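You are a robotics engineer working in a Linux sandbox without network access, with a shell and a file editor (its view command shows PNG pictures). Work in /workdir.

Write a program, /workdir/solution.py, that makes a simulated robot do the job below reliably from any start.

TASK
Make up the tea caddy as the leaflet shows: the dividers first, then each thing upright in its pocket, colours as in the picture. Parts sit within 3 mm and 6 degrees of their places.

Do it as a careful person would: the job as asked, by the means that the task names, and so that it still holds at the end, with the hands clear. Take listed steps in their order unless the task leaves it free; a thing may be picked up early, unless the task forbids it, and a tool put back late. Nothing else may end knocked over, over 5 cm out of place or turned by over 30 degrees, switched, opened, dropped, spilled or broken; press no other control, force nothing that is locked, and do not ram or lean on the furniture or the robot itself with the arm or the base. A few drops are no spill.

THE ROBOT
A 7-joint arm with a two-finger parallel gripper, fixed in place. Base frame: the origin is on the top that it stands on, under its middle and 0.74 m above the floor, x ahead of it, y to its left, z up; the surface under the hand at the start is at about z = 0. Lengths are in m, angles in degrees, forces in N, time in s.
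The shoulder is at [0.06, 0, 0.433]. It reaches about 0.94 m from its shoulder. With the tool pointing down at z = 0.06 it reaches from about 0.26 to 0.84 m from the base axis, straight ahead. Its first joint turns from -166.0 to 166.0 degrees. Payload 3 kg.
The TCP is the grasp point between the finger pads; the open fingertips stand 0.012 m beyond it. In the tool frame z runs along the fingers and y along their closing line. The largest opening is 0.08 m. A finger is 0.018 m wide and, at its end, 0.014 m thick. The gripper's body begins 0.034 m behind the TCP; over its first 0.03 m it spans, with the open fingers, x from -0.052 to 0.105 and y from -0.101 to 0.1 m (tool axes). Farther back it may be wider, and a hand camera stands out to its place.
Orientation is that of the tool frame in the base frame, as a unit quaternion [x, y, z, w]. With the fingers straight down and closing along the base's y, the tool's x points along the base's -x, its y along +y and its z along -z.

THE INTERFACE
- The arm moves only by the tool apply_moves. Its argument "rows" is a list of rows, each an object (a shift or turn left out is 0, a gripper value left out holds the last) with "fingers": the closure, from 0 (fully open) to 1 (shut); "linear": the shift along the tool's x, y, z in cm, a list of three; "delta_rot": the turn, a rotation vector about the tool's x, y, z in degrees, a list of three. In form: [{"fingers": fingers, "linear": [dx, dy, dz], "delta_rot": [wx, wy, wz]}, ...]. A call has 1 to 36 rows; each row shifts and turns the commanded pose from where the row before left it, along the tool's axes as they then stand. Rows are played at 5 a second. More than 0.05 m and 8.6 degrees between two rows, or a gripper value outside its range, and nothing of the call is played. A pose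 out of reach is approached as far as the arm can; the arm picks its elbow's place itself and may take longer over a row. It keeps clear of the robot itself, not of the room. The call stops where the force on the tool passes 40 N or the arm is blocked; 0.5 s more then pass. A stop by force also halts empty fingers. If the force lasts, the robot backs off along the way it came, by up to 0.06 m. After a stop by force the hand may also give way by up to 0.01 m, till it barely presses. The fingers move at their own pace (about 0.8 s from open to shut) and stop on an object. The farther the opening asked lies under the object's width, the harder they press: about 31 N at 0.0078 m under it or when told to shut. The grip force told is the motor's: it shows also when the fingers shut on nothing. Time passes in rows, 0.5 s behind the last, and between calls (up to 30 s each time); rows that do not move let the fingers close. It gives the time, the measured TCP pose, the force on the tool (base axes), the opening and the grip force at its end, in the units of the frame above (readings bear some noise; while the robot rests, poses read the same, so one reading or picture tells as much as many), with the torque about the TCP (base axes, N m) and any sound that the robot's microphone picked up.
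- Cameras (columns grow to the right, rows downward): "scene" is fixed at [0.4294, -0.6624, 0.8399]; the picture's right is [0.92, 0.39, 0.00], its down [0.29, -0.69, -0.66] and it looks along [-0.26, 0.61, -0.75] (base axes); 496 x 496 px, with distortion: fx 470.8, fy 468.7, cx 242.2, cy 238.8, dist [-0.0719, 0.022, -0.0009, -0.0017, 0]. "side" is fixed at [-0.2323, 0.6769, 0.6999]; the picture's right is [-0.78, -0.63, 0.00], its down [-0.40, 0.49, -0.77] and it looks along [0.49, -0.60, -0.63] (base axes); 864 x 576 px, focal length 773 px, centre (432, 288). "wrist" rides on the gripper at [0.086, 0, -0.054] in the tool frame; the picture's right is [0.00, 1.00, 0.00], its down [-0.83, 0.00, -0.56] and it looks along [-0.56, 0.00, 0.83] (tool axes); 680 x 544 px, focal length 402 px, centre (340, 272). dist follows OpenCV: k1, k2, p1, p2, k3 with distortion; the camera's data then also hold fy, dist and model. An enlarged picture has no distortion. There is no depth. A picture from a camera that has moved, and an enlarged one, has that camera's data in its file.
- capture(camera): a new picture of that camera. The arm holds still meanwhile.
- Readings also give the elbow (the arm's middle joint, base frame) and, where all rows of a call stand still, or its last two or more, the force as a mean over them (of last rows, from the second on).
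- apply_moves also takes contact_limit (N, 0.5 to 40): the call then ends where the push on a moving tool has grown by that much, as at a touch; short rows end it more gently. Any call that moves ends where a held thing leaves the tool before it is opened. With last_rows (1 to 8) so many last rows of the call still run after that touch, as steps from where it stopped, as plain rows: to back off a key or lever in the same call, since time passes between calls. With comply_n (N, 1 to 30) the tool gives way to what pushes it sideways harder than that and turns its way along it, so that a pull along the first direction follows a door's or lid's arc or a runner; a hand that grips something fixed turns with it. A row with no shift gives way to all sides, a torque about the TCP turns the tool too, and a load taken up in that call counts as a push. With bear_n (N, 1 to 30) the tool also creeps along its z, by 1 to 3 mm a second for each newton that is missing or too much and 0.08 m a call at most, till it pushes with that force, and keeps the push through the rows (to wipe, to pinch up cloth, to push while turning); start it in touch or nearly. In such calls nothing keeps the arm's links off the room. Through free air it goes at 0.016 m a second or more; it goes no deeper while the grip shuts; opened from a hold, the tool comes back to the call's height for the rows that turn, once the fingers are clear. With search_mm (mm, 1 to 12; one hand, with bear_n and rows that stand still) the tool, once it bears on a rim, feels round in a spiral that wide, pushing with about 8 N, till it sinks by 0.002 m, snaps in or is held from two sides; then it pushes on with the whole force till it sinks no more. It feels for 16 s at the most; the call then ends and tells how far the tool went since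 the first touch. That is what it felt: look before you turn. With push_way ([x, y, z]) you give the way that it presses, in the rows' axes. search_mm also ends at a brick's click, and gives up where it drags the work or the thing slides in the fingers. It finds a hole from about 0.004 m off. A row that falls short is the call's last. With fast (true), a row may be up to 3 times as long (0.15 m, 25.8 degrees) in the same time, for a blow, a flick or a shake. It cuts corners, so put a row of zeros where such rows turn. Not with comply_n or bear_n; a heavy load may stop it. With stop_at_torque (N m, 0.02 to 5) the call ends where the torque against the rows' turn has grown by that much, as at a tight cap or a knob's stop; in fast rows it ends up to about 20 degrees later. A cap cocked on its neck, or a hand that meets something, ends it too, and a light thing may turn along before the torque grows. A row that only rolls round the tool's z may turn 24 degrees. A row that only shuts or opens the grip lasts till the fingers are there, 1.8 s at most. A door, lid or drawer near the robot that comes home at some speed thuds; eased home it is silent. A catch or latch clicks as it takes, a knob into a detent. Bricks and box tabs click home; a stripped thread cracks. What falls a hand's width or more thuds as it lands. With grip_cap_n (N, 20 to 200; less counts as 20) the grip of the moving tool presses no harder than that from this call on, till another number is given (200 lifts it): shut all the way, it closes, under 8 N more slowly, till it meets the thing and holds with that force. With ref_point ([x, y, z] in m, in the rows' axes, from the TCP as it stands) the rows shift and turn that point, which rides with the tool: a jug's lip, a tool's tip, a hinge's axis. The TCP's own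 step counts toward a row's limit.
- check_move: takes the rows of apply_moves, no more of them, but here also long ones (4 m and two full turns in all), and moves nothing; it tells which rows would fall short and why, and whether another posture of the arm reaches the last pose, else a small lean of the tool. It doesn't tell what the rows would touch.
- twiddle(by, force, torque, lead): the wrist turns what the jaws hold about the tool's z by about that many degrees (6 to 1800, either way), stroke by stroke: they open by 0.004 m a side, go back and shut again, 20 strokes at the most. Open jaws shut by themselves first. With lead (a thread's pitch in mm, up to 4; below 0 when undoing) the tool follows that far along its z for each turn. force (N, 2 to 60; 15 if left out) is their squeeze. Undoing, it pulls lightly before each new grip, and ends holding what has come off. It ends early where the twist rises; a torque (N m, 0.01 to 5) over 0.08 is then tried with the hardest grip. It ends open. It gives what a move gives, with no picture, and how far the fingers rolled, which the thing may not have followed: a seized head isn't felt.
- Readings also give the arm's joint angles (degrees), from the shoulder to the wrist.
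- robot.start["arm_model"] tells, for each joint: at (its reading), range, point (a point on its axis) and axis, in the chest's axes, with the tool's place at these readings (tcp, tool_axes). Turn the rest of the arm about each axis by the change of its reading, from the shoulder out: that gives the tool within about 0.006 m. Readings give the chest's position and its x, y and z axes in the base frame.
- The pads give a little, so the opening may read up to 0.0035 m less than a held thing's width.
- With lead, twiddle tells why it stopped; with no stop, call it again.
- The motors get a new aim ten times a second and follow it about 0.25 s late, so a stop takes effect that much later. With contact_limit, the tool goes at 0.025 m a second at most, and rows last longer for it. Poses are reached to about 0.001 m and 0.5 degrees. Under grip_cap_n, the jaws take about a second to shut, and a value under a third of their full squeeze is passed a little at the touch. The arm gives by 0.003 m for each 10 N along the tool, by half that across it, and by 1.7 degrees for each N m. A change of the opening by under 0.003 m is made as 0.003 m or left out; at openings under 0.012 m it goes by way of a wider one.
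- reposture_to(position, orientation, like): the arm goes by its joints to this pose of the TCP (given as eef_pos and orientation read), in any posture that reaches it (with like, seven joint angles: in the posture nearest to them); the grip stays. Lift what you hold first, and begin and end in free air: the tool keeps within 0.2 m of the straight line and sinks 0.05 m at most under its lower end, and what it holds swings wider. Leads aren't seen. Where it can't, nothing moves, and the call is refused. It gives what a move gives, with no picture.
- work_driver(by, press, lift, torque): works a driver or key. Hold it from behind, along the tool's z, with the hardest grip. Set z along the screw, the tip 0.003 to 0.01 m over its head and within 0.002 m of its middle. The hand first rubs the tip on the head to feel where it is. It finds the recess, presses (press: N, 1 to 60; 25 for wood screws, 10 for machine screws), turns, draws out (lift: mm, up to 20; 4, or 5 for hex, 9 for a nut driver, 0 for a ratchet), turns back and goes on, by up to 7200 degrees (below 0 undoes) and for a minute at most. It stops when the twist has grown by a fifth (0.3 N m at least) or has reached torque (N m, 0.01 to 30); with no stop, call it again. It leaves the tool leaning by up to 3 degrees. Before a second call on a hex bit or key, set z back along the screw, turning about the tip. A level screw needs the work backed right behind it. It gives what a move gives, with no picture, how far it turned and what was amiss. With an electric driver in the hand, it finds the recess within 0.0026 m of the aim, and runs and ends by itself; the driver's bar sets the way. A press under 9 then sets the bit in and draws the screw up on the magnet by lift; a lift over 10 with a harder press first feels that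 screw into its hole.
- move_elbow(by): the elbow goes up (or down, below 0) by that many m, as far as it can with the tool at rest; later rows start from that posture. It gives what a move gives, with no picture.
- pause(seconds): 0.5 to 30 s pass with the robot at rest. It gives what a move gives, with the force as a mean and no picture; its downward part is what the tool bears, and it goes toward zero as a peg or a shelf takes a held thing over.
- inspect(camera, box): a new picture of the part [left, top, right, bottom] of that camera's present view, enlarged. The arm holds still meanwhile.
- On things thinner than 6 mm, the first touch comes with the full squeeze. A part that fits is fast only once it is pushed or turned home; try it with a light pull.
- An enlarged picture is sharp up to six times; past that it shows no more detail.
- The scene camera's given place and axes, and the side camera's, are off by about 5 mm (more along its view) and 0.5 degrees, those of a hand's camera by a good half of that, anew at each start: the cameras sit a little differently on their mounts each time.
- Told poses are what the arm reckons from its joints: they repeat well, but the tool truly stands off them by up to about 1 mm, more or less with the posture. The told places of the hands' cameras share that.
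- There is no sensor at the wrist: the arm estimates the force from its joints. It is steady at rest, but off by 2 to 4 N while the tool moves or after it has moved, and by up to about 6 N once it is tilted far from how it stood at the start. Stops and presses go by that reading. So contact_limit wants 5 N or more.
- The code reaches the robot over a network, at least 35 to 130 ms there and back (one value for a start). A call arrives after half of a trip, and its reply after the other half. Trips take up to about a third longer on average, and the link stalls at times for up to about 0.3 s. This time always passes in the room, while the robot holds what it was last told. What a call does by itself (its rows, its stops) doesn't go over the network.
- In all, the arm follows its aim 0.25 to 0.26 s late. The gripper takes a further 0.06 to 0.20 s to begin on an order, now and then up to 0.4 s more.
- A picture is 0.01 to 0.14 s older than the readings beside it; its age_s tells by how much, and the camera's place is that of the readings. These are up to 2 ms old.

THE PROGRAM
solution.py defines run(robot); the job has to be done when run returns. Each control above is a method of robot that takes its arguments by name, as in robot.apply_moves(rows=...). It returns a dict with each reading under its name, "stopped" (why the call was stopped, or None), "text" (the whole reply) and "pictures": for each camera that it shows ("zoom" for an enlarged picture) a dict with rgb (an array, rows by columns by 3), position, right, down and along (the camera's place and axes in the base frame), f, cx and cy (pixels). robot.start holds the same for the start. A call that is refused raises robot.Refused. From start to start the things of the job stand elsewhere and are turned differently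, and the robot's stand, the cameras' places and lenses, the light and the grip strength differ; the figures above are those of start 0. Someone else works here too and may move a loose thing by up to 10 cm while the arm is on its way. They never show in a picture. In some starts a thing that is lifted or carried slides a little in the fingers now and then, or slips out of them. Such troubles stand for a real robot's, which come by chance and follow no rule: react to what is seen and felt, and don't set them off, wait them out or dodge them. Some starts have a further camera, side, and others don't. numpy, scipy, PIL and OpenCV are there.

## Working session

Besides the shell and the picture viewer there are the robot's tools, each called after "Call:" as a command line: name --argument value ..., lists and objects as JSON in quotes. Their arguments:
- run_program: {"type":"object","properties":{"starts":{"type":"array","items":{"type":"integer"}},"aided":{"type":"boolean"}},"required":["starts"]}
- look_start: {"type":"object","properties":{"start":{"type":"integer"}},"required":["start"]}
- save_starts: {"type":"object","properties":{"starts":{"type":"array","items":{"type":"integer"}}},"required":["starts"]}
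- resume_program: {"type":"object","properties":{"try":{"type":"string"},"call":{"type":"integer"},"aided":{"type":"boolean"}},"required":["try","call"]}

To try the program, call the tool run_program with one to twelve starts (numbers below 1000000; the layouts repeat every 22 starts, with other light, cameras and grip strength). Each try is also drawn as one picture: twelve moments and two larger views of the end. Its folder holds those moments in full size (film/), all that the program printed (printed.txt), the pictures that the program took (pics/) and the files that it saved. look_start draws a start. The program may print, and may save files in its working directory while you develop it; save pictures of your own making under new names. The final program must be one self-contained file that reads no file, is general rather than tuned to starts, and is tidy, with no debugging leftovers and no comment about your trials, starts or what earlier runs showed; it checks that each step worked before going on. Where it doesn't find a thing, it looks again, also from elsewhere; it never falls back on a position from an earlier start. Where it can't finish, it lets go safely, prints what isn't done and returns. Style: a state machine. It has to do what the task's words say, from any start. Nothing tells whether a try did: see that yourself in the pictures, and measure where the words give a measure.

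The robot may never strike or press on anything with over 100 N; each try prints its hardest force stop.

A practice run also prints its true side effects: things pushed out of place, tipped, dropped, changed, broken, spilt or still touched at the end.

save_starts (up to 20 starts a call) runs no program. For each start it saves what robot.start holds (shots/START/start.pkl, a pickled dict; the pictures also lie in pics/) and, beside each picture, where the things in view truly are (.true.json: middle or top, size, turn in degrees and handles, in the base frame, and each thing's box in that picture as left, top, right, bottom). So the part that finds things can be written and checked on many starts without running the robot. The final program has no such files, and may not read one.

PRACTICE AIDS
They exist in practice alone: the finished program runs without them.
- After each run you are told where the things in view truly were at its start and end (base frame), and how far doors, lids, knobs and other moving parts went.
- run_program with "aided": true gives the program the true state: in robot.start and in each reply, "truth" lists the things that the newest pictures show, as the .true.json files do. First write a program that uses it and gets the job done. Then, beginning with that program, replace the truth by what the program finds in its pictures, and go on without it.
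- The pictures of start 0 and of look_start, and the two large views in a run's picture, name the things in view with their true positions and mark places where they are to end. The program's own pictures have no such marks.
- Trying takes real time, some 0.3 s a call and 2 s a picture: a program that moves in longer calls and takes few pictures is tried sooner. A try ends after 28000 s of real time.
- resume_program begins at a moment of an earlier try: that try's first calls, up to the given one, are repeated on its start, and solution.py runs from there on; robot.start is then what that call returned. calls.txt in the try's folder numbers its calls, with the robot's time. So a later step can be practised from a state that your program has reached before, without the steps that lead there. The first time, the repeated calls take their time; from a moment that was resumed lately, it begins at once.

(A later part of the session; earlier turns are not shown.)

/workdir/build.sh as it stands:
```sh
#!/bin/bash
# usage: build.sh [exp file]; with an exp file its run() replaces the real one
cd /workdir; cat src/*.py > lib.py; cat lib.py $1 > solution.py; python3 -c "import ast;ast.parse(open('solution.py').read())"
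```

```bash
cd /workdir && cat src/60_parts* && cat exp/trace.py
```

```text
# ------------------------------------------------------------------ things

BACK_ROW, FRONT_ROW = 34.75, -27.25
SURE_CREDIT, LEAST_CREDIT, FAIR_CREDIT = 0.5, 0.25, 0.15
CLEAR_FACING = 0.5


@dataclass(eq=False)
class Thing:
    """Something on the table.  A part has a place in the frame of its holder, so deep under the holder's rim."""
    name: str
    shape: Shape
    colour: Colour
    holder: "Thing" = None
    place: np.ndarray = None
    depth: float = 0.0
    loose_pose: np.ndarray = None
    seat: np.ndarray = None
    last_seen: np.ndarray = None
    rack: np.ndarray = None
    facing: float = 0.0
    setbacks: int = 0
    bad_grips: list = field(default_factory=list)

    @property
    def seated(self):
        return self.seat is not None

    @property
    def pose(self):
        """Where it is, if that is known; a seated part rides with its holder."""
        if not self.seated:
            return self.loose_pose
        return None if self.holder.pose is None else self.holder.pose @ self.seat

    @pose.setter
    def pose(self, pose):
        if self.seated:
            seat = inverse(self.holder.pose) @ pose
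            self.seat = flat(*seat[:2, 3], self.place[2, 3], yaw_of(seat))
        else:
            self.loose_pose = pose

    @property
    def solids(self):
        return [] if self.pose is None else placed(self.pose, self.shape.solids)

    @property
    def facing_known(self):
        return not self.shape.gaps or self.facing >= CLEAR_FACING

    @property
    def grips(self):
        """Its grips, made dearer by each like one that has gone wrong."""
        def failures(grip):
            return sum(shift < 6 * MM and angle < 20 for shift, angle in
                       (distance(grip.tool, bad.tool) for bad in self.bad_grips))

        return [replace(grip, cost=grip.cost + 400 * failures(grip)) for grip in GRIPS[self.shape]]

    def rides_on(self, other):
        return self.seated and (self.holder is other or self.holder.rides_on(other))

    def lose(self):
        self.last_seen = self.last_seen if self.pose is None else self.pose[:3, 3]
        self.loose_pose, self.seat, self.facing = None, None, 0.0

    def offset(self, pose):
        """How the part's top lies, at a pose, to the nearest of the alike turns of its place."""
        top = frame(self.shape.size * Z)
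        offset = inverse(self.holder.pose @ self.place @ top) @ pose @ top
        spin = yaw_of(offset) - (wrapped(yaw_of(offset), self.shape.period) if self.shape.period else 0)
        return offset @ flat(0, 0, 0, -spin)

    def in_place(self, pose, tolerance):
        offset = self.offset(pose)
        return np.hypot(*offset[:2, 3]) < tolerance and abs(offset[2, 3]) < 3 * MM and distance(offset, frame())[1] < 5

    def settle(self):
        """Counts the part as seated if it lies close enough to its place."""
        if self.in_place(self.pose, 2.3 * MM):
            offset = self.offset(self.pose)
            self.seat = self.place @ flat(*offset[:2, 3], 0, yaw_of(offset))
        return self.seated


def leaflet_steps(caddy):
    """The parts, grouped by the leaflet's steps."""
    def part(name, shape, colour, x, y, z=FLOOR, yaw=0.0, holder=caddy):
        return Thing(name, shape, colour, holder, flat(x * MM, y * MM, z * MM, yaw), holder.shape.size[2] - z * MM)

    block = part("pod block", BLOCK, BROWN, 0, BACK_ROW)
    pot = part("sugar pot", POT, WHITE, 0, FRONT_ROW)
    return [[part("long divider", LONG_DIVIDER, BAMBOO, 0, SLOT_Y)],
            [part("left divider", SHORT_DIVIDER, BAMBOO, -SLOT_X, 0, yaw=90),
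             part("right divider", SHORT_DIVIDER, BAMBOO, SLOT_X, 0, yaw=90)],
            [block],
            [part(f"{name} pod", POD, colour, x, 0, HOLE_FLOOR, holder=block) for name, colour, x in
             (("purple", PURPLE, 0), ("gold", GOLD, -HOLE_PITCH), ("teal", TEAL, HOLE_PITCH))],
            [part(f"{name} carton", CARTON, colour, x, BACK_ROW) for name, colour, x in
             (("red", RED, -108.7), ("yellow", YELLOW, -76.8), ("blue", BLUE, 108.7), ("green", GREEN, 76.8))],
            [pot],
            [part("lid", LID, BAMBOO, 0, 0, 40 - LID_PLUG, holder=pot)],
            [part("left cup", CUP, WHITE, -92.75, FRONT_ROW), part("right cup", CUP, WHITE, 92.75, FRONT_ROW)]]


class Table:
    """What is known of the things on the table."""

    def __init__(self):
        self.caddy = Thing("caddy", CADDY, BROWN)
        self.leaflet = Thing("leaflet", LEAFLET, ANY)
        self.tub = Thing("tub", TUB, TEAL)
        self.steps = leaflet_steps(self.caddy)
        self.parts = [part for step in self.steps for part in step]
        self.by_size = sorted(self.parts, key=lambda part: -part.shape.size.prod())
        self.things = [self.caddy, self.leaflet, self.tub] + self.parts
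        self.free_spots = []

    def solids(self, *left_out):
        return [solid for thing in self.things if thing not in left_out for solid in thing.solids]

    def tall(self):
        """What stands higher than the parts do; until the leaflet is found, it may be anywhere."""
        return self.leaflet.solids or [Solid(flat(1.4, 0, 0.1), (1, 1, 0.17))]

    def site(self, part, pose):
        return Site(self.solids(part), placed(pose, part.shape.solids), self.tall(), pose[2, 3])

    def note_free_spot(self, part):
        """Keeps the spot that a part is lifted from, as one where something can stand."""
        if part.shape in DIVIDERS:
            part.rack = part.pose if part.rack is None else part.rack
        elif tilt_of(part.pose) < 1 and part.pose[2, 3] < 7 * MM:
            self.free_spots.append(part.pose[:3, 3])

    def spots_for(self, part):
        """Poses at which a part may be set down, those with the most room first."""
        if part.shape in DIVIDERS:
            return [] if part.rack is None else [part.rack]
        spots = np.reshape(self.free_spots, (-1, 3))
        room = np.minimum(least_gap(self.solids(part), spots + 0.02 * Z), STAND.gap(spots + 0.07 * Z) - 0.06)
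        order = [index for index in np.argsort(-room) if room[index] > np.hypot(*part.shape.size[:2]) / 2 + 0.01]
        return [flat(*spots[index], yaw_of(part.pose) + yaw) for index in order
                for yaw in ((0, 90) if part.shape.period else (0,))]

    def model(self, thing):
        """A thing with all that is seated in it."""
        riders = [(self.model(part), part.seat) for part in self.parts if part.seated and part.holder is thing]
        return Model(thing.shape, thing.colour, riders, thing.depth - 6 * MM if thing.seated else -np.inf)

    def around(self, thing):
        """The solids of all but a thing and what is seated in it."""
        return self.solids(thing, *[part for part in self.parts if part.rides_on(thing)])

    def sight(self, thing, view, prior, guess=None):
        return fit(view, self.model(thing), thing.pose if guess is None else guess, prior, self.around(thing))

    def note_facing(self, thing, sightings):
        """Gathers evidence of which way round a thing stands, and turns its pose if that is wrong."""
        thing.facing += sum(facing(sighting, thing.shape, self.solids(thing)) for sighting in sightings)
        if thing.facing < 0:
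            thing.pose, thing.facing = thing.pose @ flat(0, 0, 0, 180), -thing.facing

    def discover(self, thing, views, least_credit, witnesses=(), drift=2):
        """Looks for a thing, in the free space that the views show."""
        others = self.around(thing)

        def allowed(spots):
            reach = np.hypot(*spots.T)
            return (reach > 0.12) & (reach < 0.9) & (least_gap(others, np.c_[spots, np.full(len(spots), 0.008)]) > 0.004)

        found = detect(views, list(witnesses), self.model(thing), others, allowed, drift)
        if not found or found[0][0] < least_credit:
            return False
        thing.pose = max(found[0][1], key=lambda sighting: sighting.support * sighting.length).pose
        return True

    def recognise(self, part, view):
        """Whether a lost part shows about in its own place after all."""
        if part.holder is None or not (part.holder.seated or part.holder is self.caddy) or part.holder.pose is None:
            return False
        seen = self.sight(part, view, doubt(2.5, 1.5, 1.5, 2.5), part.holder.pose @ part.place)
        if credit(seen, part.shape, part.colour) > FAIR_CREDIT:
            part.pose = seen.pose
            part.settle()
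        return part.pose is not None

    def refine(self, things, views, mount, spread):
        """Fits the things to all the views at once, and returns the camera's mount that goes with that."""
        for shift in (spread, 1):
            groups = [[self.sight(thing, view, doubt(shift, 2, 0.3, 0.4 * shift)) for view in views] for thing in things]
            groups = [[seen for seen in group if seen.support > 0.35 and seen.length > 0.06] for group in groups]
            level = [flat(*thing.pose[:2, 3], 0 if thing is self.caddy else TRAY / 2, yaw_of(thing.pose))
                     for thing in things]
            priors = [doubt(8, 0.7 if thing is self.caddy else 2, 0.15, 2) for thing in things]
            mount, poses = adjust(mount, groups, level, priors)
            for thing, pose in zip(things, poses):
                thing.pose = pose
            for view in views:
                view.mount = mount
        return mount




# ---- development wrapper
import pickle, time, traceback
np.set_printoptions(precision=2, suppress=True, linewidth=200)
LOG = []
TRUE_NAME = {'red': 'breakfast tea carton', 'yellow': 'camomile tea carton', 'green': 'mint tea carton', 'blue': 'jasmine tea carton', 'gold': 'gold coffee pod', 'purple': 'purple coffee pod', 'teal': 'teal coffee pod', 'long': 'long divider', 'pod': 'pod block', 'sugar': 'sugar pot', 'lid': 'sugar pot lid', 'caddy': 'tea caddy'}
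def true_name(n):
    w = n.split(); return TRUE_NAME.get(w[0]) or ('tea cup' if w[-1] == 'cup' else 'short divider')
class Spy:
    def __init__(s, robot): s.robot, s.start, s.Refused, s.n, s.pics, s.truth, s.t = robot, robot.start, robot.Refused, 0, 0, None, 0
    def __getattr__(s, name):
        def f(**k):
            s.n += 1
            try: r = getattr(s.robot, name)(**k)
            except s.robot.Refused as e:
                print('   #%d %s REFUSED %s' % (s.n, name, str(e)[:200]), np.array(s.last['joint angles']), '->', np.array(k.get('like', []))); raise
            if name in ('capture', 'inspect'): s.pics += 1; s.truth = r.get('truth')
            else:
                s.t = r.get('t', s.t); s.last = r
                if r.get('stopped'): print('   #%d %s stopped: %s z=%.4f F=%s gap=%.4f' % (s.n, name, r['stopped'].replace('the force on the tool changed by as much as was asked', 'touch').split('; the commanded pose now lies')[0], r['eef_pos'][2], r['wrist_force'], r['finger_gap']))
            return r
        return f
def true_pose(spy, thing, near):
    c = [t for t in spy.truth or [] if t['name'] == true_name(thing.name)]
    if not c: return None
    t = min(c, key=lambda t: np.linalg.norm(np.array(t['centre'][:2]) - near[:2, 3]))
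    return t
def cmp_truth(spy, thing):
    if thing.pose is None: return ''
    t = true_pose(spy, thing, thing.pose)
    if t is None: return ''
    mid = moved(thing.pose, thing.shape.size * Z / 2)
    d = (mid - t['centre']) * 1000
    return ' err %s yaw %.2f tilt %.2f/%s' % (d, wrapped(yaw_of(thing.pose) - t['yaw'], thing.shape.period) if thing.shape.period else 0, tilt_of(thing.pose), t['tilt'])
def verdict(things):
    cad = [t for t in things if t[0] == 'tea caddy']
    if not cad: return 'no caddy'
    C = flat(cad[0][1][0], cad[0][1][1], cad[0][1][2] - 0.016, cad[0][2]); T = Table(); out = []; worst = 0
    def nominal(p): return C if p is T.caddy else nominal(p.holder) @ p.place
    for p in T.parts:
        P = nominal(p); mid = moved(P, p.shape.size * Z / 2)
        c = [t for t in things if t[0] == true_name(p.name)]
        if not c: out.append(p.name + ' unseen'); continue
        t = min(c, key=lambda t: np.linalg.norm(t[1] - mid)); e = np.linalg.norm(t[1] - mid) * 1000
        a = abs(wrapped(t[2] - yaw_of(P), p.shape.period)) if p.shape.period else 0
        worst = max(worst, e)
        if e > 2.8 or a > 4 or t[3] > 3: out.append('%s %.1f mm %.0f deg tilt %s' % (p.name, e, a, t[3]))
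    return ('BAD ' + '; '.join(out) if out else 'OK') + ' worst %.1f' % worst
def run(robot):
    spy = Spy(robot); job = Job(spy); t0 = time.process_time()
    g = globals(); real_fit = g['fit']; fits = []
    def logged_fit(*a, **k):
        r = real_fit(*a, **k); fits.append(r); return r
    g['fit'] = logged_fit
    for st in State:
        if st is State.DONE: continue
        def wrap(f, st=st):
            def w():
                tr = job.transfer
                print('%s %s #%d t=%.0f cpu=%.0f' % (st.name, tr.part.name if tr else '', spy.n, spy.t, time.process_time() - t0), ('miss %d' % tr.misses) if tr and tr.misses else '')
                out = f()
                if st is State.CHOOSE and job.transfer:
                    tr = job.transfer; T = tr.grip.tool
                    print('   plan', tr.part.name, 'grip', T[:3, 3] * 1000, 'yaw %.0f lean %.0f' % (yaw_of(T) + 180, np.degrees(np.arcsin(T[2, 0]))), 'cost %.0f' % tr.station.costs.min(), 'spot' if tr.spot is not None else '')
                if st is State.SURVEY:
                    print('   mount', nudge_between(MOUNT, job.arm.mount) * np.array([1000] * 3 + [57.3] * 3))
                    for th in job.table.things: print('  ', th.name, None if th.pose is None else th.pose[:3, 3] * 1000, '' if th.pose is None else '%.1f' % yaw_of(th.pose), 'facing %.1f' % th.facing if th.shape.gaps else '')
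                if st is State.INSERT and tr.in_hand is not None:
                    print('   inserted', nudge_between(tr.target @ tr.spin, job.arm.pose @ tr.in_hand) * np.array([1000] * 3 + [57.3] * 3), 'F', spy.last['wrist_force'])
                if st is State.RELEASE and tr.part.seated:
                    print('   seat', nudge_between(tr.part.place, tr.part.seat) * np.array([1000] * 3 + [57.3] * 3))
                return out
            return w
        setattr(job, st.name.lower(), wrap(getattr(job, st.name.lower())))
    look, track = job.look, job.track
    def logged_look(*a, **k):
        del fits[:]
        before = {t.name: t.pose for t in job.table.things}
        tr = job.transfer; grasped = tr.grasped if job.holding else None
        v = look(*a, **k)
        LOG.append(dict(aim=job.arm.aim, pic=spy.pics, call=spy.n, tool=v.tool, gap=v.gap, mount=v.mount, truth=spy.truth, poses=before, joints=job.arm.joints, part=tr.part.name if tr else None, grasped=grasped, in_hand=tr.in_hand if tr else None, force=getattr(spy, 'last', {}).get('wrist_force')))
        if job.holding:
            print('   p%d held sup %s gap %.1f d %s%s' % (spy.pics, np.array([f.support for f in fits]), v.gap * 1000, nudge_between(inverse(tr.grip.tool), tr.in_hand) * np.array([1000] * 3 + [57.3] * 3), cmp_truth(spy, tr.part)))
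        return v
    def logged_track(thing, view, *a, **k):
        del fits[:]; old = thing.pose
        ok = track(thing, view, *a, **k)
        print('   p%d %s sup %s len %.0f moved %s%s' % (spy.pics, thing.name, np.array([f.support for f in fits]), fits[-1].length * 1000, (nudge_between(old, thing.pose) * np.array([1000] * 3 + [57.3] * 3))[[0, 1, 2, 5]], cmp_truth(spy, thing)))
        return ok
    job.look, job.track = logged_look, logged_track
    locate = job.locate
    def logged_locate(thing, view, tilt):
        seen = locate(thing, view, tilt)
        if thing.seated and job.transfer is None:
            print('     insp %s sup %.2f len %.0f off %s' % (thing.name, seen.support, seen.length * 1000, nudge_between(frame(), thing.offset(seen.pose)) * np.array([1000] * 3 + [57.3] * 3)))
        return seen
    job.locate = logged_locate
    circle = job.arm.circle
    def logged_circle(middle, radius):
        tr = job.transfer
        print('   circle %.1f at %.1f held %s F %s' % (radius * 1000, tr.foot_heights(job.arm.aim).mean() * 1000, (tr.foot_heights(job.arm.pose) - tr.foot_heights(job.arm.aim)) * 1000, spy.last['wrist_force']))
        return circle(middle, radius)
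    job.arm.circle = logged_circle
    try: job.run()
    except Exception: print(traceback.format_exc())
    pickle.dump(LOG, open('log.pkl', 'wb'))
    if spy.truth: print('FINAL', verdict([(t['name'], t['centre'], t['yaw'], t['tilt']) for t in spy.truth]))
    print((' ' * 1999 + '\n') * 2)
    print('END calls %d pics %d t=%.0f cpu=%.0f' % (spy.n, spy.pics, spy.t, time.process_time() - t0))
```

```bash
cd /workdir && cat src/50_plan* src/70_arm*
```

```text
# ---------------------------------------------------------------- planning

TABLE = Solid(flat(0, 0, TRAY - 0.5), (3, 3, 0.5))
ROBOT = [STAND, MAST] + TRUNK
TALLEST_PART = 0.074
ROUTE_MARGIN = 0.018
CARRY_HEIGHT = 0.095
LIGHT_SQUEEZE, FULL_SQUEEZE = 20, 200
JOINT_WEIGHT = np.array([0.6, 0.8, 0.6, 0.6, 0.7, 0.7, 0.25])


@dataclass(eq=False)
class Grip:
    """A tool pose in a part's frame, with the openings and the greatest squeeze that go with it."""
    tool: np.ndarray
    ready: float
    asked: float
    held: float
    loose: float
    squeeze: float
    cost: float


def grips(spots, yaws, leans, held, ready, loose, asked=0.0, squeeze=FULL_SQUEEZE, cost=0.0):
    """Grips at spots of a part; places and openings in mm."""
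    openings = np.array([ready, asked, held, loose]) * MM
    return [Grip(pointing_down(np.array(spot) * MM, yaw, lean), *openings, squeeze, cost + 4 * max(lean, -1.5 * lean))
            for spot in spots for yaw in yaws for lean in leans]


ALL_ROUND, LENGTHWISE, CROSSWISE = range(0, 360, 15), (90, -90), (0, 180)
LEANS = (0, 12, -12, 24, -22, 34)
GRIPS = {
    LONG_DIVIDER: grips([(0, 0, 22)], CROSSWISE, LEANS, 4.2, 26, 18),
    SHORT_DIVIDER: grips([(-9, 0, 22)], CROSSWISE, LEANS, 4.2, 26, 18),
    BLOCK: grips([(0, 0, 36)], LENGTHWISE, LEANS[:3], 38.2, 56, 52)
    + grips([(0, 0, 37)], CROSSWISE, LEANS[:3], 47, 64, 56, cost=60),
    POD: grips([(0, 0, 32.2)], ALL_ROUND, LEANS + (45,), 32, 48, 42, squeeze=LIGHT_SQUEEZE)
    + grips([(0, 0, 36.7)], ALL_ROUND, LEANS, 32, 44, 42, squeeze=LIGHT_SQUEEZE, cost=100),
    CARTON: grips([(0, 0, 58)], CROSSWISE, LEANS, 47, 64, 56, asked=45)
    + grips([(0, 0, 65)], LENGTHWISE, LEANS, 30, 44, 38, asked=28, cost=120),
    POT: grips([(0, 0, 43)], LENGTHWISE, LEANS[:3], 73.6, 56, 62, asked=80)
    + grips([(52, 0, 43), (-52, 0, 43)], LENGTHWISE, LEANS[:3], 3.9, 20, 14, cost=200),
    LID: grips([(0, 0, 27)], ALL_ROUND, LEANS[:4], 17, 36, 28),
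    CUP: grips([(0, 0, 60)], ALL_ROUND, LEANS, 55.5, 74, 64)
    + grips([(0, 0, 65)], ALL_ROUND, LEANS, 55.5, 70, 64, cost=40)
    + [grip for yaw in ALL_ROUND for side in (-1, 1)
       for grip in grips([turn(2, yaw) @ (0, side * 26.7, 62)], [yaw], LEANS[:4], 3, 20, 12, cost=200)],
    CADDY: grips([(0, 64, 32), (0, -64, 32)], CROSSWISE, LEANS, 8.8, 30, 24),
}


def joint_distance(a, b):
    return np.linalg.norm((a - b) * JOINT_WEIGHT, axis=-1)


def turns_of(shape):
    """The turns about its upright axis that leave a shape as it was."""
    return [flat(0, 0, 0, yaw) for yaw in (range(0, 360, shape.period) if shape.period else ALL_ROUND)]


def surface_points(solids, step):
    points = []
    for solid in solids:
        local = box_points(-np.array(solid.half), solid.half, step)
        if solid.round:
            local[:, :2] *= np.minimum(1, solid.half[0] / (np.hypot(local[:, 0], local[:, 1]) + 1e-9))[:, None]
        points.append(moved(solid.pose, local))
    return np.vstack(points)


@cache
def finger_points(opening):
    return surface_points(finger_solids(opening), 4.5 * MM)


def hand_cost(pose, opening, obstacles, own):
    """What it costs to bring the hand straight down to a pose; infinite where it would touch something."""
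    near = [solid for solid in obstacles + ROBOT if solid.gap(pose[:3, 3]) < 0.17]
    fingers = least_gap(near + [TABLE], moved(pose, finger_points(opening))).min()
    body = moved(pose, HAND_BODY)
    body = least_gap(near + own + [TABLE], np.vstack([body, body + 0.04 * Z])).min()
    if fingers < 1.5 * MM or body < 4.5 * MM:
        return np.inf
    return 25 * max(7 - fingers / MM, 0) + 6 * max(20 - body / MM, 0)


@dataclass(eq=False)
class Station:
    """A tool pose with the pose above it, and the postures up there that can go down to it."""
    pose: np.ndarray
    above: np.ndarray
    postures: np.ndarray
    costs: np.ndarray

    def nearest(self, joints, count):
        """The best postures to go to from these joint angles, and what each costs."""
        costs = self.costs + joint_distance(self.postures, joints)
        order = np.argsort(costs)[:count]
        return self.postures[order], costs[order]


class Site:
    """The surroundings of one place where the hand is to work."""

    def __init__(self, obstacles, own, tall, foot):
        self.obstacles, self.own, self.tall = obstacles, own, tall
        self.rise = max(CARRY_HEIGHT - foot, 0.06)
        self.known = {}

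    def station(self, pose, opening):
        key = (opening, *pose.round(4).flat)
            self.known[key] = self.work_out(pose, opening)

    def work_out(self, pose, opening):
        cost = hand_cost(pose, opening, self.obstacles, self.own)
        if np.isinf(cost):
            return None
        above = shifted(pose, self.rise * Z)
        postures, costs = good_postures([above, pose], self.tall)
        return Station(pose, above, postures, costs + cost) if len(costs) else None


def best_transfer(options, start, target, turns, pick, put, joints):
    """The grip, station and postures that take a part from its start pose to its target most easily."""
    best = (np.inf, None)
    for grip in sorted(options, key=lambda option: option.cost):
        if grip.cost + 60 > best[0]:
            break
        first = pick.station(start @ grip.tool, grip.ready)
        if first is None:
            continue
        costs = grip.cost + first.costs + 0.2 * joint_distance(first.postures, joints)
        if costs.min() > best[0]:
            continue
        for second in filter(None, (put.station(target @ spin @ grip.tool, grip.loose) for spin in turns)):
            totals = costs + (joint_distance(first.postures[:, None], second.postures) + second.costs).min(1)
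            if totals.min() < best[0]:
                best = (totals.min(), (grip, replace(first, costs=totals)))
    return best[1]


def route(start, goal, tall, load, most_tilt, attempt=0):
    """Postures to pass between two postures, such that the hand and its load stay clear; None if there are none."""
    points = np.vstack([HAND_OUTLINE, load])
    ends = Postures([start, goal])
    upright = ends.rotation[0].T @ Z
    least_up = min(np.cos(np.radians(most_tilt)), (ends.rotation[1] @ upright)[2] - 0.1)
    shares = np.linspace(0, 1, 14)

    def room(joints):
        arm = Postures(joints.reshape(-1, 7))
        world = arm.on_tool(points)
        gaps = np.minimum(least_gap(tall + ROBOT, world), world[..., 2] - TALLEST_PART).min(1)
        gaps = np.minimum(gaps, arm.link_gap(tall) + 0.008)
        return np.where((arm.rotation @ upright)[:, 2] > least_up, gaps, -1).reshape(joints.shape[:-1])

    def clear(first, last):
        gaps = room(np.atleast_2d(first)[:, None] + shares[:, None] * np.atleast_2d(last - first)[:, None])
        near_ends = np.minimum(gaps[:, :1] + 0.05 * shares, gaps[:, -1:] + 0.05 * (1 - shares)) - 2 * MM
        return (gaps >= np.minimum(ROUTE_MARGIN, near_ends)).all(1)

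    if attempt < 2 and clear(start, goal)[0]:
        return []
    random, leaving, arriving = np.random.default_rng(attempt), np.empty((0, 7)), np.empty((0, 7))
    for scatter in (6, 12, 20, 30):
        vias = start + random.uniform(0, 1, (120, 1)) * (goal - start)
        vias = vias + scatter * (random.normal(size=vias.shape) - (0, 0.5, 0, 0.3, 0, 0, 0))
        vias = vias[(Postures(vias).slack() > 3) & (room(vias) > ROUTE_MARGIN + 4 * MM)]
        vias = vias[np.argsort(joint_distance(start, vias) + joint_distance(vias, goal))][:50]
        if not len(vias):
            continue
        out, back = clear(start, vias), clear(vias, goal)
        if (out & back).any():
            return [vias[out & back][0]]
        leaving, arriving = np.vstack([leaving, vias[out][:3]]), np.vstack([arriving, vias[back][:3]])
    for via in leaving if len(arriving) else ():
        onward = arriving[clear(via, arriving)]
        if len(onward):
            return [via, onward[0]]
    return None


def looking_down(camera, yaw, lean):
    """The tool pose that has the camera at a place."""
    pose = pointing_down((0, 0, 0), yaw, lean)
    return shifted(pose, np.asarray(camera) - pose[:3, :3] @ CAMERA_AT)


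# --------------------------------------------------------------------- arm

LEAST_ROW = 3 * MM
TOUCH = 8.0
NO_LOAD = np.empty((0, 3))


def row_between(start, end):
    step = inverse(start) @ end
    return {"linear": (100 * step[:3, 3]).tolist(),
            "delta_rot": Rotation.from_matrix(step[:3, :3]).as_rotvec(degrees=True).tolist()}


class Arm:
    """The robot's controls.

    Its pose is kept in the same reckoning as that of the hand camera.  Its aim is the pose that it
    was last told, from which the next rows go on.
    """

    def __init__(self, robot):
        self.robot, self.mount, self.bias = robot, MOUNT, np.zeros(3)
        self.read(robot.start)

    def read(self, reply):
        self.pose = self.aim = frame(reply["eef_pos"] + self.bias, Rotation.from_quat(reply["orientation"]).as_matrix())
        self.joints = np.array(reply["joint angles"], float)
        self.gap, self.stopped = reply["finger_gap"], bool(reply.get("stopped"))

    def call(self, control, **arguments):
        """Whether a moving control ran to its end."""
        self.stopped = False
        try:
            self.read(control(**arguments))
        except self.robot.Refused:
            return False
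        return not self.stopped

    def look(self, free=True):
        """A view from the hand camera; while the hand is free, it also shows where the aim is."""
        picture = self.robot.capture(camera="wrist")["pictures"]["wrist"]
        axes = np.column_stack([picture["right"], picture["down"], picture["along"]])
        tool = frame(picture["position"], Rotation.from_matrix(axes).as_matrix()) @ inverse(MOUNT)
        self.bias = self.bias + 0.2 * (tool - self.pose)[:3, 3]
        self.pose, self.aim = tool, shifted(self.aim, 0.3 * free * (tool - self.aim)[:3, 3])
        return View(picture, tool, self.gap, self.mount)

    def play(self, path, fingers=None, **limits):
        """Takes the tool through poses, a row for each; whether it got to the last."""
        rows = [row_between(a, b) for a, b in pairwise([self.aim] + path)]
        if fingers is not None:
            rows[0]["fingers"] = fingers
        shift, angle = np.inf, np.inf
        if self.call(self.robot.apply_moves, rows=rows, **{name: value for name, value in limits.items() if value}):
            shift, angle = distance(self.pose, path[-1])
        if shift < 4 * MM and angle < 2:
            self.aim = path[-1]
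        return self.aim is path[-1]

    def set_gap(self, gap, squeeze=FULL_SQUEEZE):
        return self.play([self.aim] * 2, float(np.clip(1 - gap / WIDEST, 0, 1)), grip_cap_n=squeeze)

    def go(self, goal, step=0.02, touch=None):
        """Moves straight to a pose, or up to a touch.  The arm ignores tiny rows, so those go by way of a hop."""
        length, angle = distance(self.aim, goal)
        count = int(np.clip(np.ceil(max(length / step, angle / 5)), 1, 35))
        hop = length < LEAST_ROW
        end = shifted(goal, 1.3 * LEAST_ROW * Z) if hop else goal
        path = [between(self.aim, end, share) for share in np.linspace(0, 1, count + 1)[1:]]
        start, way = self.aim, (goal - self.aim)[:3, 3]
        arrived = self.play(path + [goal] if hop else path, contact_limit=touch)
        if self.stopped and not hop:
            self.aim = between(start, goal, (self.pose - start)[:3, 3] @ way / length ** 2)
        return arrived

    def circle(self, middle, radius):
        """Moves the tool round a level circle and back to its middle."""
        steps = np.arange(1, 14)
        radii = radius * np.minimum(1, np.minimum(steps, steps[-1] - steps) / 1.5)
        return self.play([shifted(middle, offset) for offset in turn(2, 36 * steps) @ X * radii[:, None]])

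    def rise_to(self, height):
        return height < self.pose[2, 3] + LEAST_ROW or self.go(shifted(self.aim, (height - self.aim[2, 3]) * Z))

    def follow(self, postures):
        """Goes through postures by the joints, in hops that are short enough to keep to the planned way."""
        for start, end in pairwise([self.joints] + postures):
            for share in np.linspace(0, 1, int(joint_distance(start, end) / 75) + 2)[1:]:
                joints = start + share * (end - start)
                pose = Postures(joints).pose()
                if not self.call(self.robot.reposture_to, position=(pose[:3, 3] - self.bias).tolist(),
                                 orientation=Rotation.from_matrix(pose[:3, :3]).as_quat().tolist(), like=joints.tolist()):
                    return False
                self.aim = pose
        return True

    def swing(self, station, tall, load=NO_LOAD, most_tilt=180):
        """Brings the tool above a station, in the best of its postures that a clear route leads to."""
        for attempt, rank in enumerate((0, 1, 0, 3, 0, 6)):
            posture = station.nearest(self.joints, rank + 1)[0][-1]
            vias = route(self.joints, posture, tall, load, most_tilt, attempt)
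            if vias is not None and self.follow(vias + [posture]):
                return self.go(station.above)
            if self.stopped:
                break
        return False
```

```bash
cd /workdir && ./build.sh exp/trace.py && echo ok
```

```text
ok
```

Call:
run_program --starts '[113,114,115]' --aided true

```text
start 113: the program ran to its end; ended at 753 s after 540 calls; force stops 0; side effects: none; picture: runs/028_start113/film.png
truly, at the start (base frame, m): tea caddy middle [0.319, 0.0, 0.016], turned 89.0 degrees; long divider middle [0.39, 0.305, 0.015], turned -90.0 degrees; sugar pot lid middle [0.31, 0.235, 0.018], turned -90.0 degrees; short divider middle [0.34, 0.37, 0.015], turned -90.0 degrees; short divider middle [0.29, 0.37, 0.015], turned -90.0 degrees; purple coffee pod middle [0.202, -0.383, 0.02], turned -84.0 degrees; gold coffee pod middle [0.113, -0.329, 0.016], turned 32.0 degrees; teal coffee pod middle [0.262, -0.403, 0.02], turned -166.0 degrees; sugar pot middle [0.21, 0.235, 0.024], turned -90.0 degrees; pod block middle [0.21, 0.367, 0.021], turned -90.0 degrees; tea cup middle [0.284, -0.197, 0.035], turned -169.0 degrees; tea cup middle [0.273, -0.31, 0.035], turned -90.0 degrees; mint tea carton middle [0.37, -0.401, 0.036], turned -90.0 degrees; breakfast tea carton middle [0.37, -0.337, 0.036], turned -90.0 degrees; camomile tea carton middle [0.37, -0.209, 0.036], turned -90.0 degrees; jasmine tea carton middle [0.37, -0.273, 0.036], turned -90.0 degrees
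truly, at the end (base frame, m): tea caddy middle [0.319, 0.0, 0.016], turned 89.0 degrees; long divider middle [0.312, 0.0, 0.021], turned -91.0 degrees; sugar pot lid middle [0.347, -0.001, 0.057], turned -90.0 degrees; short divider middle [0.318, -0.058, 0.021], turned 179.0 degrees; short divider middle [0.32, 0.058, 0.021], turned 179.0 degrees; purple coffee pod middle [0.286, 0.0, 0.044], turned 172.0 degrees; gold coffee pod middle [0.284, -0.036, 0.044], turned -124.0 degrees; teal coffee pod middle [0.285, 0.036, 0.044], turned 104.0 degrees; sugar pot middle [0.347, -0.001, 0.03], turned -90.0 degrees; pod block middle [0.286, 0.0, 0.027], turned -91.0 degrees; tea cup middle [0.284, -0.253, 0.031], turned 176.0 degrees; tea cup middle [0.348, 0.092, 0.041], turned -60.0 degrees; mint tea carton middle [0.286, 0.078, 0.042], turned -91.0 degrees; breakfast tea carton middle [0.283, -0.108, 0.042], turned 89.0 degrees; camomile tea carton middle [0.283, -0.076, 0.042], turned 89.0 degrees; jasmine tea carton middle [0.286, 0.11, 0.042], turned -91.0 degrees
                                                                                                                                                                                                                                                                                                                                                                                                                                                                              
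                                                                                                                                                                                                                                                                                                                                                                                                                                                                                                                                                                                                                                                                                                                                                                                                                                                                                                                                                                                                                                                                                                                                                                                                                                                                                                                                                                                                                                                                                                                                                                                                                                                                                                                                                                                                                                                                                                                                                                                                                                                                               

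END calls 540 pics 183 t=753 cpu=96

start 114: the program ran to its end; ended at 654 s after 484 calls; force stops 0; side effects: none; picture: runs/028_start114/film.png
truly, at the start (base frame, m): tea caddy middle [0.295, 0.043, 0.016], turned -83.0 degrees; long divider middle [0.39, 0.355, 0.015], turned -90.0 degrees; sugar pot lid middle [0.308, 0.273, 0.018], turned -177.0 degrees; short divider middle [0.34, 0.42, 0.015], turned -90.0 degrees; short divider middle [0.29, 0.42, 0.015], turned -90.0 degrees; purple coffee pod middle [0.19, -0.255, 0.02], turned -90.0 degrees; gold coffee pod middle [0.271, -0.351, 0.02], turned -65.0 degrees; teal coffee pod middle [0.113, -0.303, 0.016], turned 11.0 degrees; sugar pot middle [0.21, 0.285, 0.024], turned -90.0 degrees; pod block middle [0.21, 0.417, 0.021], turned -90.0 degrees; tea cup middle [0.273, -0.17, 0.035], turned -90.0 degrees; tea cup middle [0.261, -0.241, 0.035], turned -5.0 degrees; mint tea carton middle [0.373, -0.34, 0.036], turned -123.0 degrees; breakfast tea carton middle [0.206, -0.336, 0.036], turned 31.0 degrees; camomile tea carton middle [0.37, -0.159, 0.036], turned -90.0 degrees; jasmine tea carton middle [0.37, -0.223, 0.036], turned -90.0 degrees
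truly, at the end (base frame, m): tea caddy middle [0.295, 0.045, 0.016], turned -83.0 degrees; long divider middle [0.302, 0.046, 0.021], turned -83.0 degrees; sugar pot lid middle [0.269, 0.041, 0.057], turned -83.0 degrees; short divider middle [0.287, 0.102, 0.021], turned 7.0 degrees; short divider middle [0.302, -0.013, 0.021], turned 7.0 degrees; purple coffee pod middle [0.33, 0.049, 0.044], turned -8.0 degrees; gold coffee pod middle [0.326, 0.085, 0.044], turned -118.0 degrees; teal coffee pod middle [0.334, 0.013, 0.044], turned 123.0 degrees; sugar pot middle [0.268, 0.042, 0.03], turned 97.0 degrees; pod block middle [0.33, 0.049, 0.027], turned -83.0 degrees; tea cup middle [0.256, 0.133, 0.041], turned -4.0 degrees; tea cup middle [0.279, -0.05, 0.041], turned 32.0 degrees; mint tea carton middle [0.339, -0.026, 0.042], turned 97.0 degrees; breakfast tea carton middle [0.316, 0.158, 0.042], turned 97.0 degrees; camomile tea carton middle [0.32, 0.126, 0.042], turned 97.0 degrees; jasmine tea carton middle [0.342, -0.058, 0.042], turned -83.0 degrees
                                                                                                                                                                                                                                                                                                                                                                                                                                                                              
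                                                                                                                                                                                                                                                                                                                                                                                                                                                                                                                                                                                                                                                                                                                                                                                                                                                                                                                                                                                                                                                                                                                                                                                                                                                                                                                                                                                                                                                                                                                                                                                                                                                                                                                                                                                                                                                                                                                                                                                                                                                                               

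END calls 484 pics 170 t=653 cpu=82

start 115: the program ran to its end; ended at 660 s after 487 calls; force stops 0; side effects: none; picture: runs/028_start115/film.png
truly, at the start (base frame, m): tea caddy middle [0.262, 0.106, 0.016], turned -86.0 degrees; long divider middle [0.39, 0.405, 0.015], turned -90.0 degrees; sugar pot lid middle [0.31, 0.335, 0.018], turned -90.0 degrees; short divider middle [0.34, 0.47, 0.015], turned -90.0 degrees; short divider middle [0.29, 0.47, 0.015], turned -90.0 degrees; purple coffee pod middle [0.294, -0.307, 0.02], turned -5.0 degrees; gold coffee pod middle [0.123, -0.25, 0.016], turned 85.0 degrees; teal coffee pod middle [0.195, -0.303, 0.02], turned -80.0 degrees; sugar pot middle [0.21, 0.335, 0.024], turned -90.0 degrees; pod block middle [0.21, 0.467, 0.021], turned -90.0 degrees; tea cup middle [0.273, -0.12, 0.035], turned -90.0 degrees; tea cup middle [0.273, -0.21, 0.035], turned -90.0 degrees; mint tea carton middle [0.37, -0.301, 0.036], turned -90.0 degrees; breakfast tea carton middle [0.352, -0.235, 0.036], turned 67.0 degrees; camomile tea carton middle [0.37, -0.109, 0.036], turned -90.0 degrees; jasmine tea carton middle [0.37, -0.173, 0.036], turned -90.0 degrees
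truly, at the end (base frame, m): tea caddy middle [0.262, 0.106, 0.016], turned -86.0 degrees; long divider middle [0.27, 0.107, 0.021], turned 94.0 degrees; sugar pot lid middle [0.236, 0.106, 0.057], turned 94.0 degrees; short divider middle [0.258, 0.165, 0.021], turned 4.0 degrees; short divider middle [0.266, 0.049, 0.021], turned 4.0 degrees; purple coffee pod middle [0.297, 0.108, 0.044], turned -31.0 degrees; gold coffee pod middle [0.295, 0.145, 0.044], turned -167.0 degrees; teal coffee pod middle [0.299, 0.073, 0.044], turned -47.0 degrees; sugar pot middle [0.236, 0.105, 0.03], turned -86.0 degrees; pod block middle [0.297, 0.109, 0.027], turned -86.0 degrees; tea cup middle [0.229, 0.197, 0.041], turned -72.0 degrees; tea cup middle [0.241, 0.013, 0.041], turned -161.0 degrees; mint tea carton middle [0.303, 0.033, 0.042], turned -86.0 degrees; breakfast tea carton middle [0.289, 0.218, 0.042], turned 94.0 degrees; camomile tea carton middle [0.292, 0.186, 0.042], turned -86.0 degrees; jasmine tea carton middle [0.304, 0.001, 0.042], turned -86.0 degrees
                                                                                                                                                                                                                                                                                                                                                                                                                                                                              
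                                                                                                                                                                                                                                                                                                                                                                                                                                                                                                                                                                                                                                                                                                                                                                                                                                                                                                                                                                                                                                                                                                                                                                                                                                                                                                                                                                                                                                                                                                                                                                                                                                                                                                                                                                                                                                                                                                                                                                                                                                                                               

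END calls 487 pics 171 t=660 cpu=91
```

```bash
cd /workdir && python3 summ.py runs/028* | grep -v "caddy sup \[0.4" | grep -v "held sup" | cut -c1-170; grep -n "right cup\|left cup" runs/028_start113/printed.txt | head -60
```

```text
== runs/028_start113
   INSERT left divider #75 circles 1.2@19.8
   APPROACH sugar pot #346 |  p121 sugar pot sup [0.45 0.45] len 676 moved [ 0.09 -0.02 -0.37 -0.13] err [ 0.13 -0.38 -1.41] yaw -0.10 tilt 0.13/0
   RELEASE sugar pot #369 |  p129 sugar pot sup [0.42 0.43] len 693 moved [0.72 0.59 0.09 0.27] err [-0.17 0.32 -0.91] yaw -0.45 tilt 0.74/0
   GRASP left cup #404 | #409 apply_moves stopped: stopped in row 5: the held thing left the tool; the commanded pose is now the measured one z=0.1584 F=[0.9, -2.5, -0.7]
   GRASP left cup #404 > left cup: it did not come up 
   FIND  #410 t=565 cpu=68
   FIND  #454 t=625 cpu=76
   RELEASE right cup #524 |  p179 right cup sup [0.29 0.3 ] len 372 moved [0. 0. 0. 0.] err [ 0.61 -0.57 -0.79] yaw 0.00 tilt 0.18/0
   Not in place: left cup 
   FINAL BAD left cup 171.2 mm 0 deg tilt 88 worst 171.2 
   END calls 540 pics 183 t=753 cpu=96 refused 6
== runs/028_start114
   right divider None  facing 0.0
   teal pod None
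   FIND  #23 t=33 cpu=22
   INSERT long divider #57 circles 1.2@19.8 1.2@10.5 1.8@10.5 2.4@9.9
   The tea caddy is made up. 
   FINAL OK worst 1.2 
   END calls 484 pics 170 t=653 cpu=82 refused 8
== runs/028_start115
   right divider None  facing 0.0
   pod block None
   sugar pot None
   right cup None
   FIND  #23 t=31 cpu=19
   APPROACH sugar pot #366 |  p129 sugar pot sup [0.61 0.61] len 821 moved [-1.39 -0.14 -3.14 -0.02] err [0.51 0.4 0.26] yaw -0.14 tilt 0.08/0
   RELEASE sugar pot #391 |  p138 sugar pot sup [0.47 0.47] len 689 moved [1.7 0.28 0.14 0.1 ] err [1.13 0.52 0.19] yaw 0.05 tilt 0.92/0
   RELEASE left cup #445 |  p158 left cup sup [0.46 0.46] len 374 moved [ 0.74 -0.15 0.02 0. ] err [1. 0.08 0.17] yaw 0.00 tilt 0.49/0
   The tea caddy is made up. 
   FINAL OK worst 2.2 
   END calls 487 pics 171 t=660 cpu=91 refused 4
19:   left cup [ 284.4  -197.1     2.85] -0.3 
20:   right cup [ 273.49 -310.75    3.16] -0.1 
298:   plan left cup grip [ 0.  0. 65.] yaw 180 lean 12 cost 137 
299:APPROACH left cup #398 t=546 cpu=68 
300:   p140 left cup sup [0.67 0.67] len 415 moved [-0.17  0.36  0.53  0.  ] err [ 0.3   0.25 -0.62] yaw 0.00 tilt 0.14/0
301:   p141 left cup sup [0.55 0.55] len 417 moved [ 0.62  0.13 -0.15 -0.  ] err [ 0.89  0.38 -0.77] yaw 0.00 tilt 0.08/0
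302:GRASP left cup #404 t=558 cpu=68 
305:left cup: it did not come up
306:CHOOSE left cup #410 t=565 cpu=68 
311:   plan right cup grip [ 0.  0. 65.] yaw 120 lean 12 cost 200 
312:APPROACH right cup #498 t=689 cpu=88 
313:   p170 right cup sup [0.65 0.65] len 405 moved [-0.1   0.    0.33 -0.  ] err [ 0.42  0.18 -0.5 ] yaw 0.00 tilt 0.14/0
314:   p171 right cup sup [0.5  0.49] len 417 moved [ 0.45 -0.19 -0.15 -0.  ] err [ 0.87 -0.02 -0.65] yaw 0.00 tilt 0.15/0
315:GRASP right cup #506 t=709 cpu=88 
318:CARRY right cup #512 t=715 cpu=90 
319:ALIGN right cup #515 t=722 cpu=91 
324:INSERT right cup #519 t=727 cpu=93 
327:RELEASE right cup #524 t=734 cpu=93 
328:   p179 right cup sup [0.29 0.3 ] len 372 moved [0. 0. 0. 0.] err [ 0.61 -0.57 -0.79] yaw 0.00 tilt 0.18/0
329:   p180 right cup sup [0.79 0.79] len 235 moved [-0.11  0.04  0.7  -0.  ] err [ 0.29 -0.39 -0.1 ] yaw 0.00 tilt 0.36/0
332:CHOOSE right cup #531 t=742 cpu=94 
338:Not in place: left cup
339:FINAL BAD left cup 171.2 mm 0 deg tilt 88 worst 171.2
```

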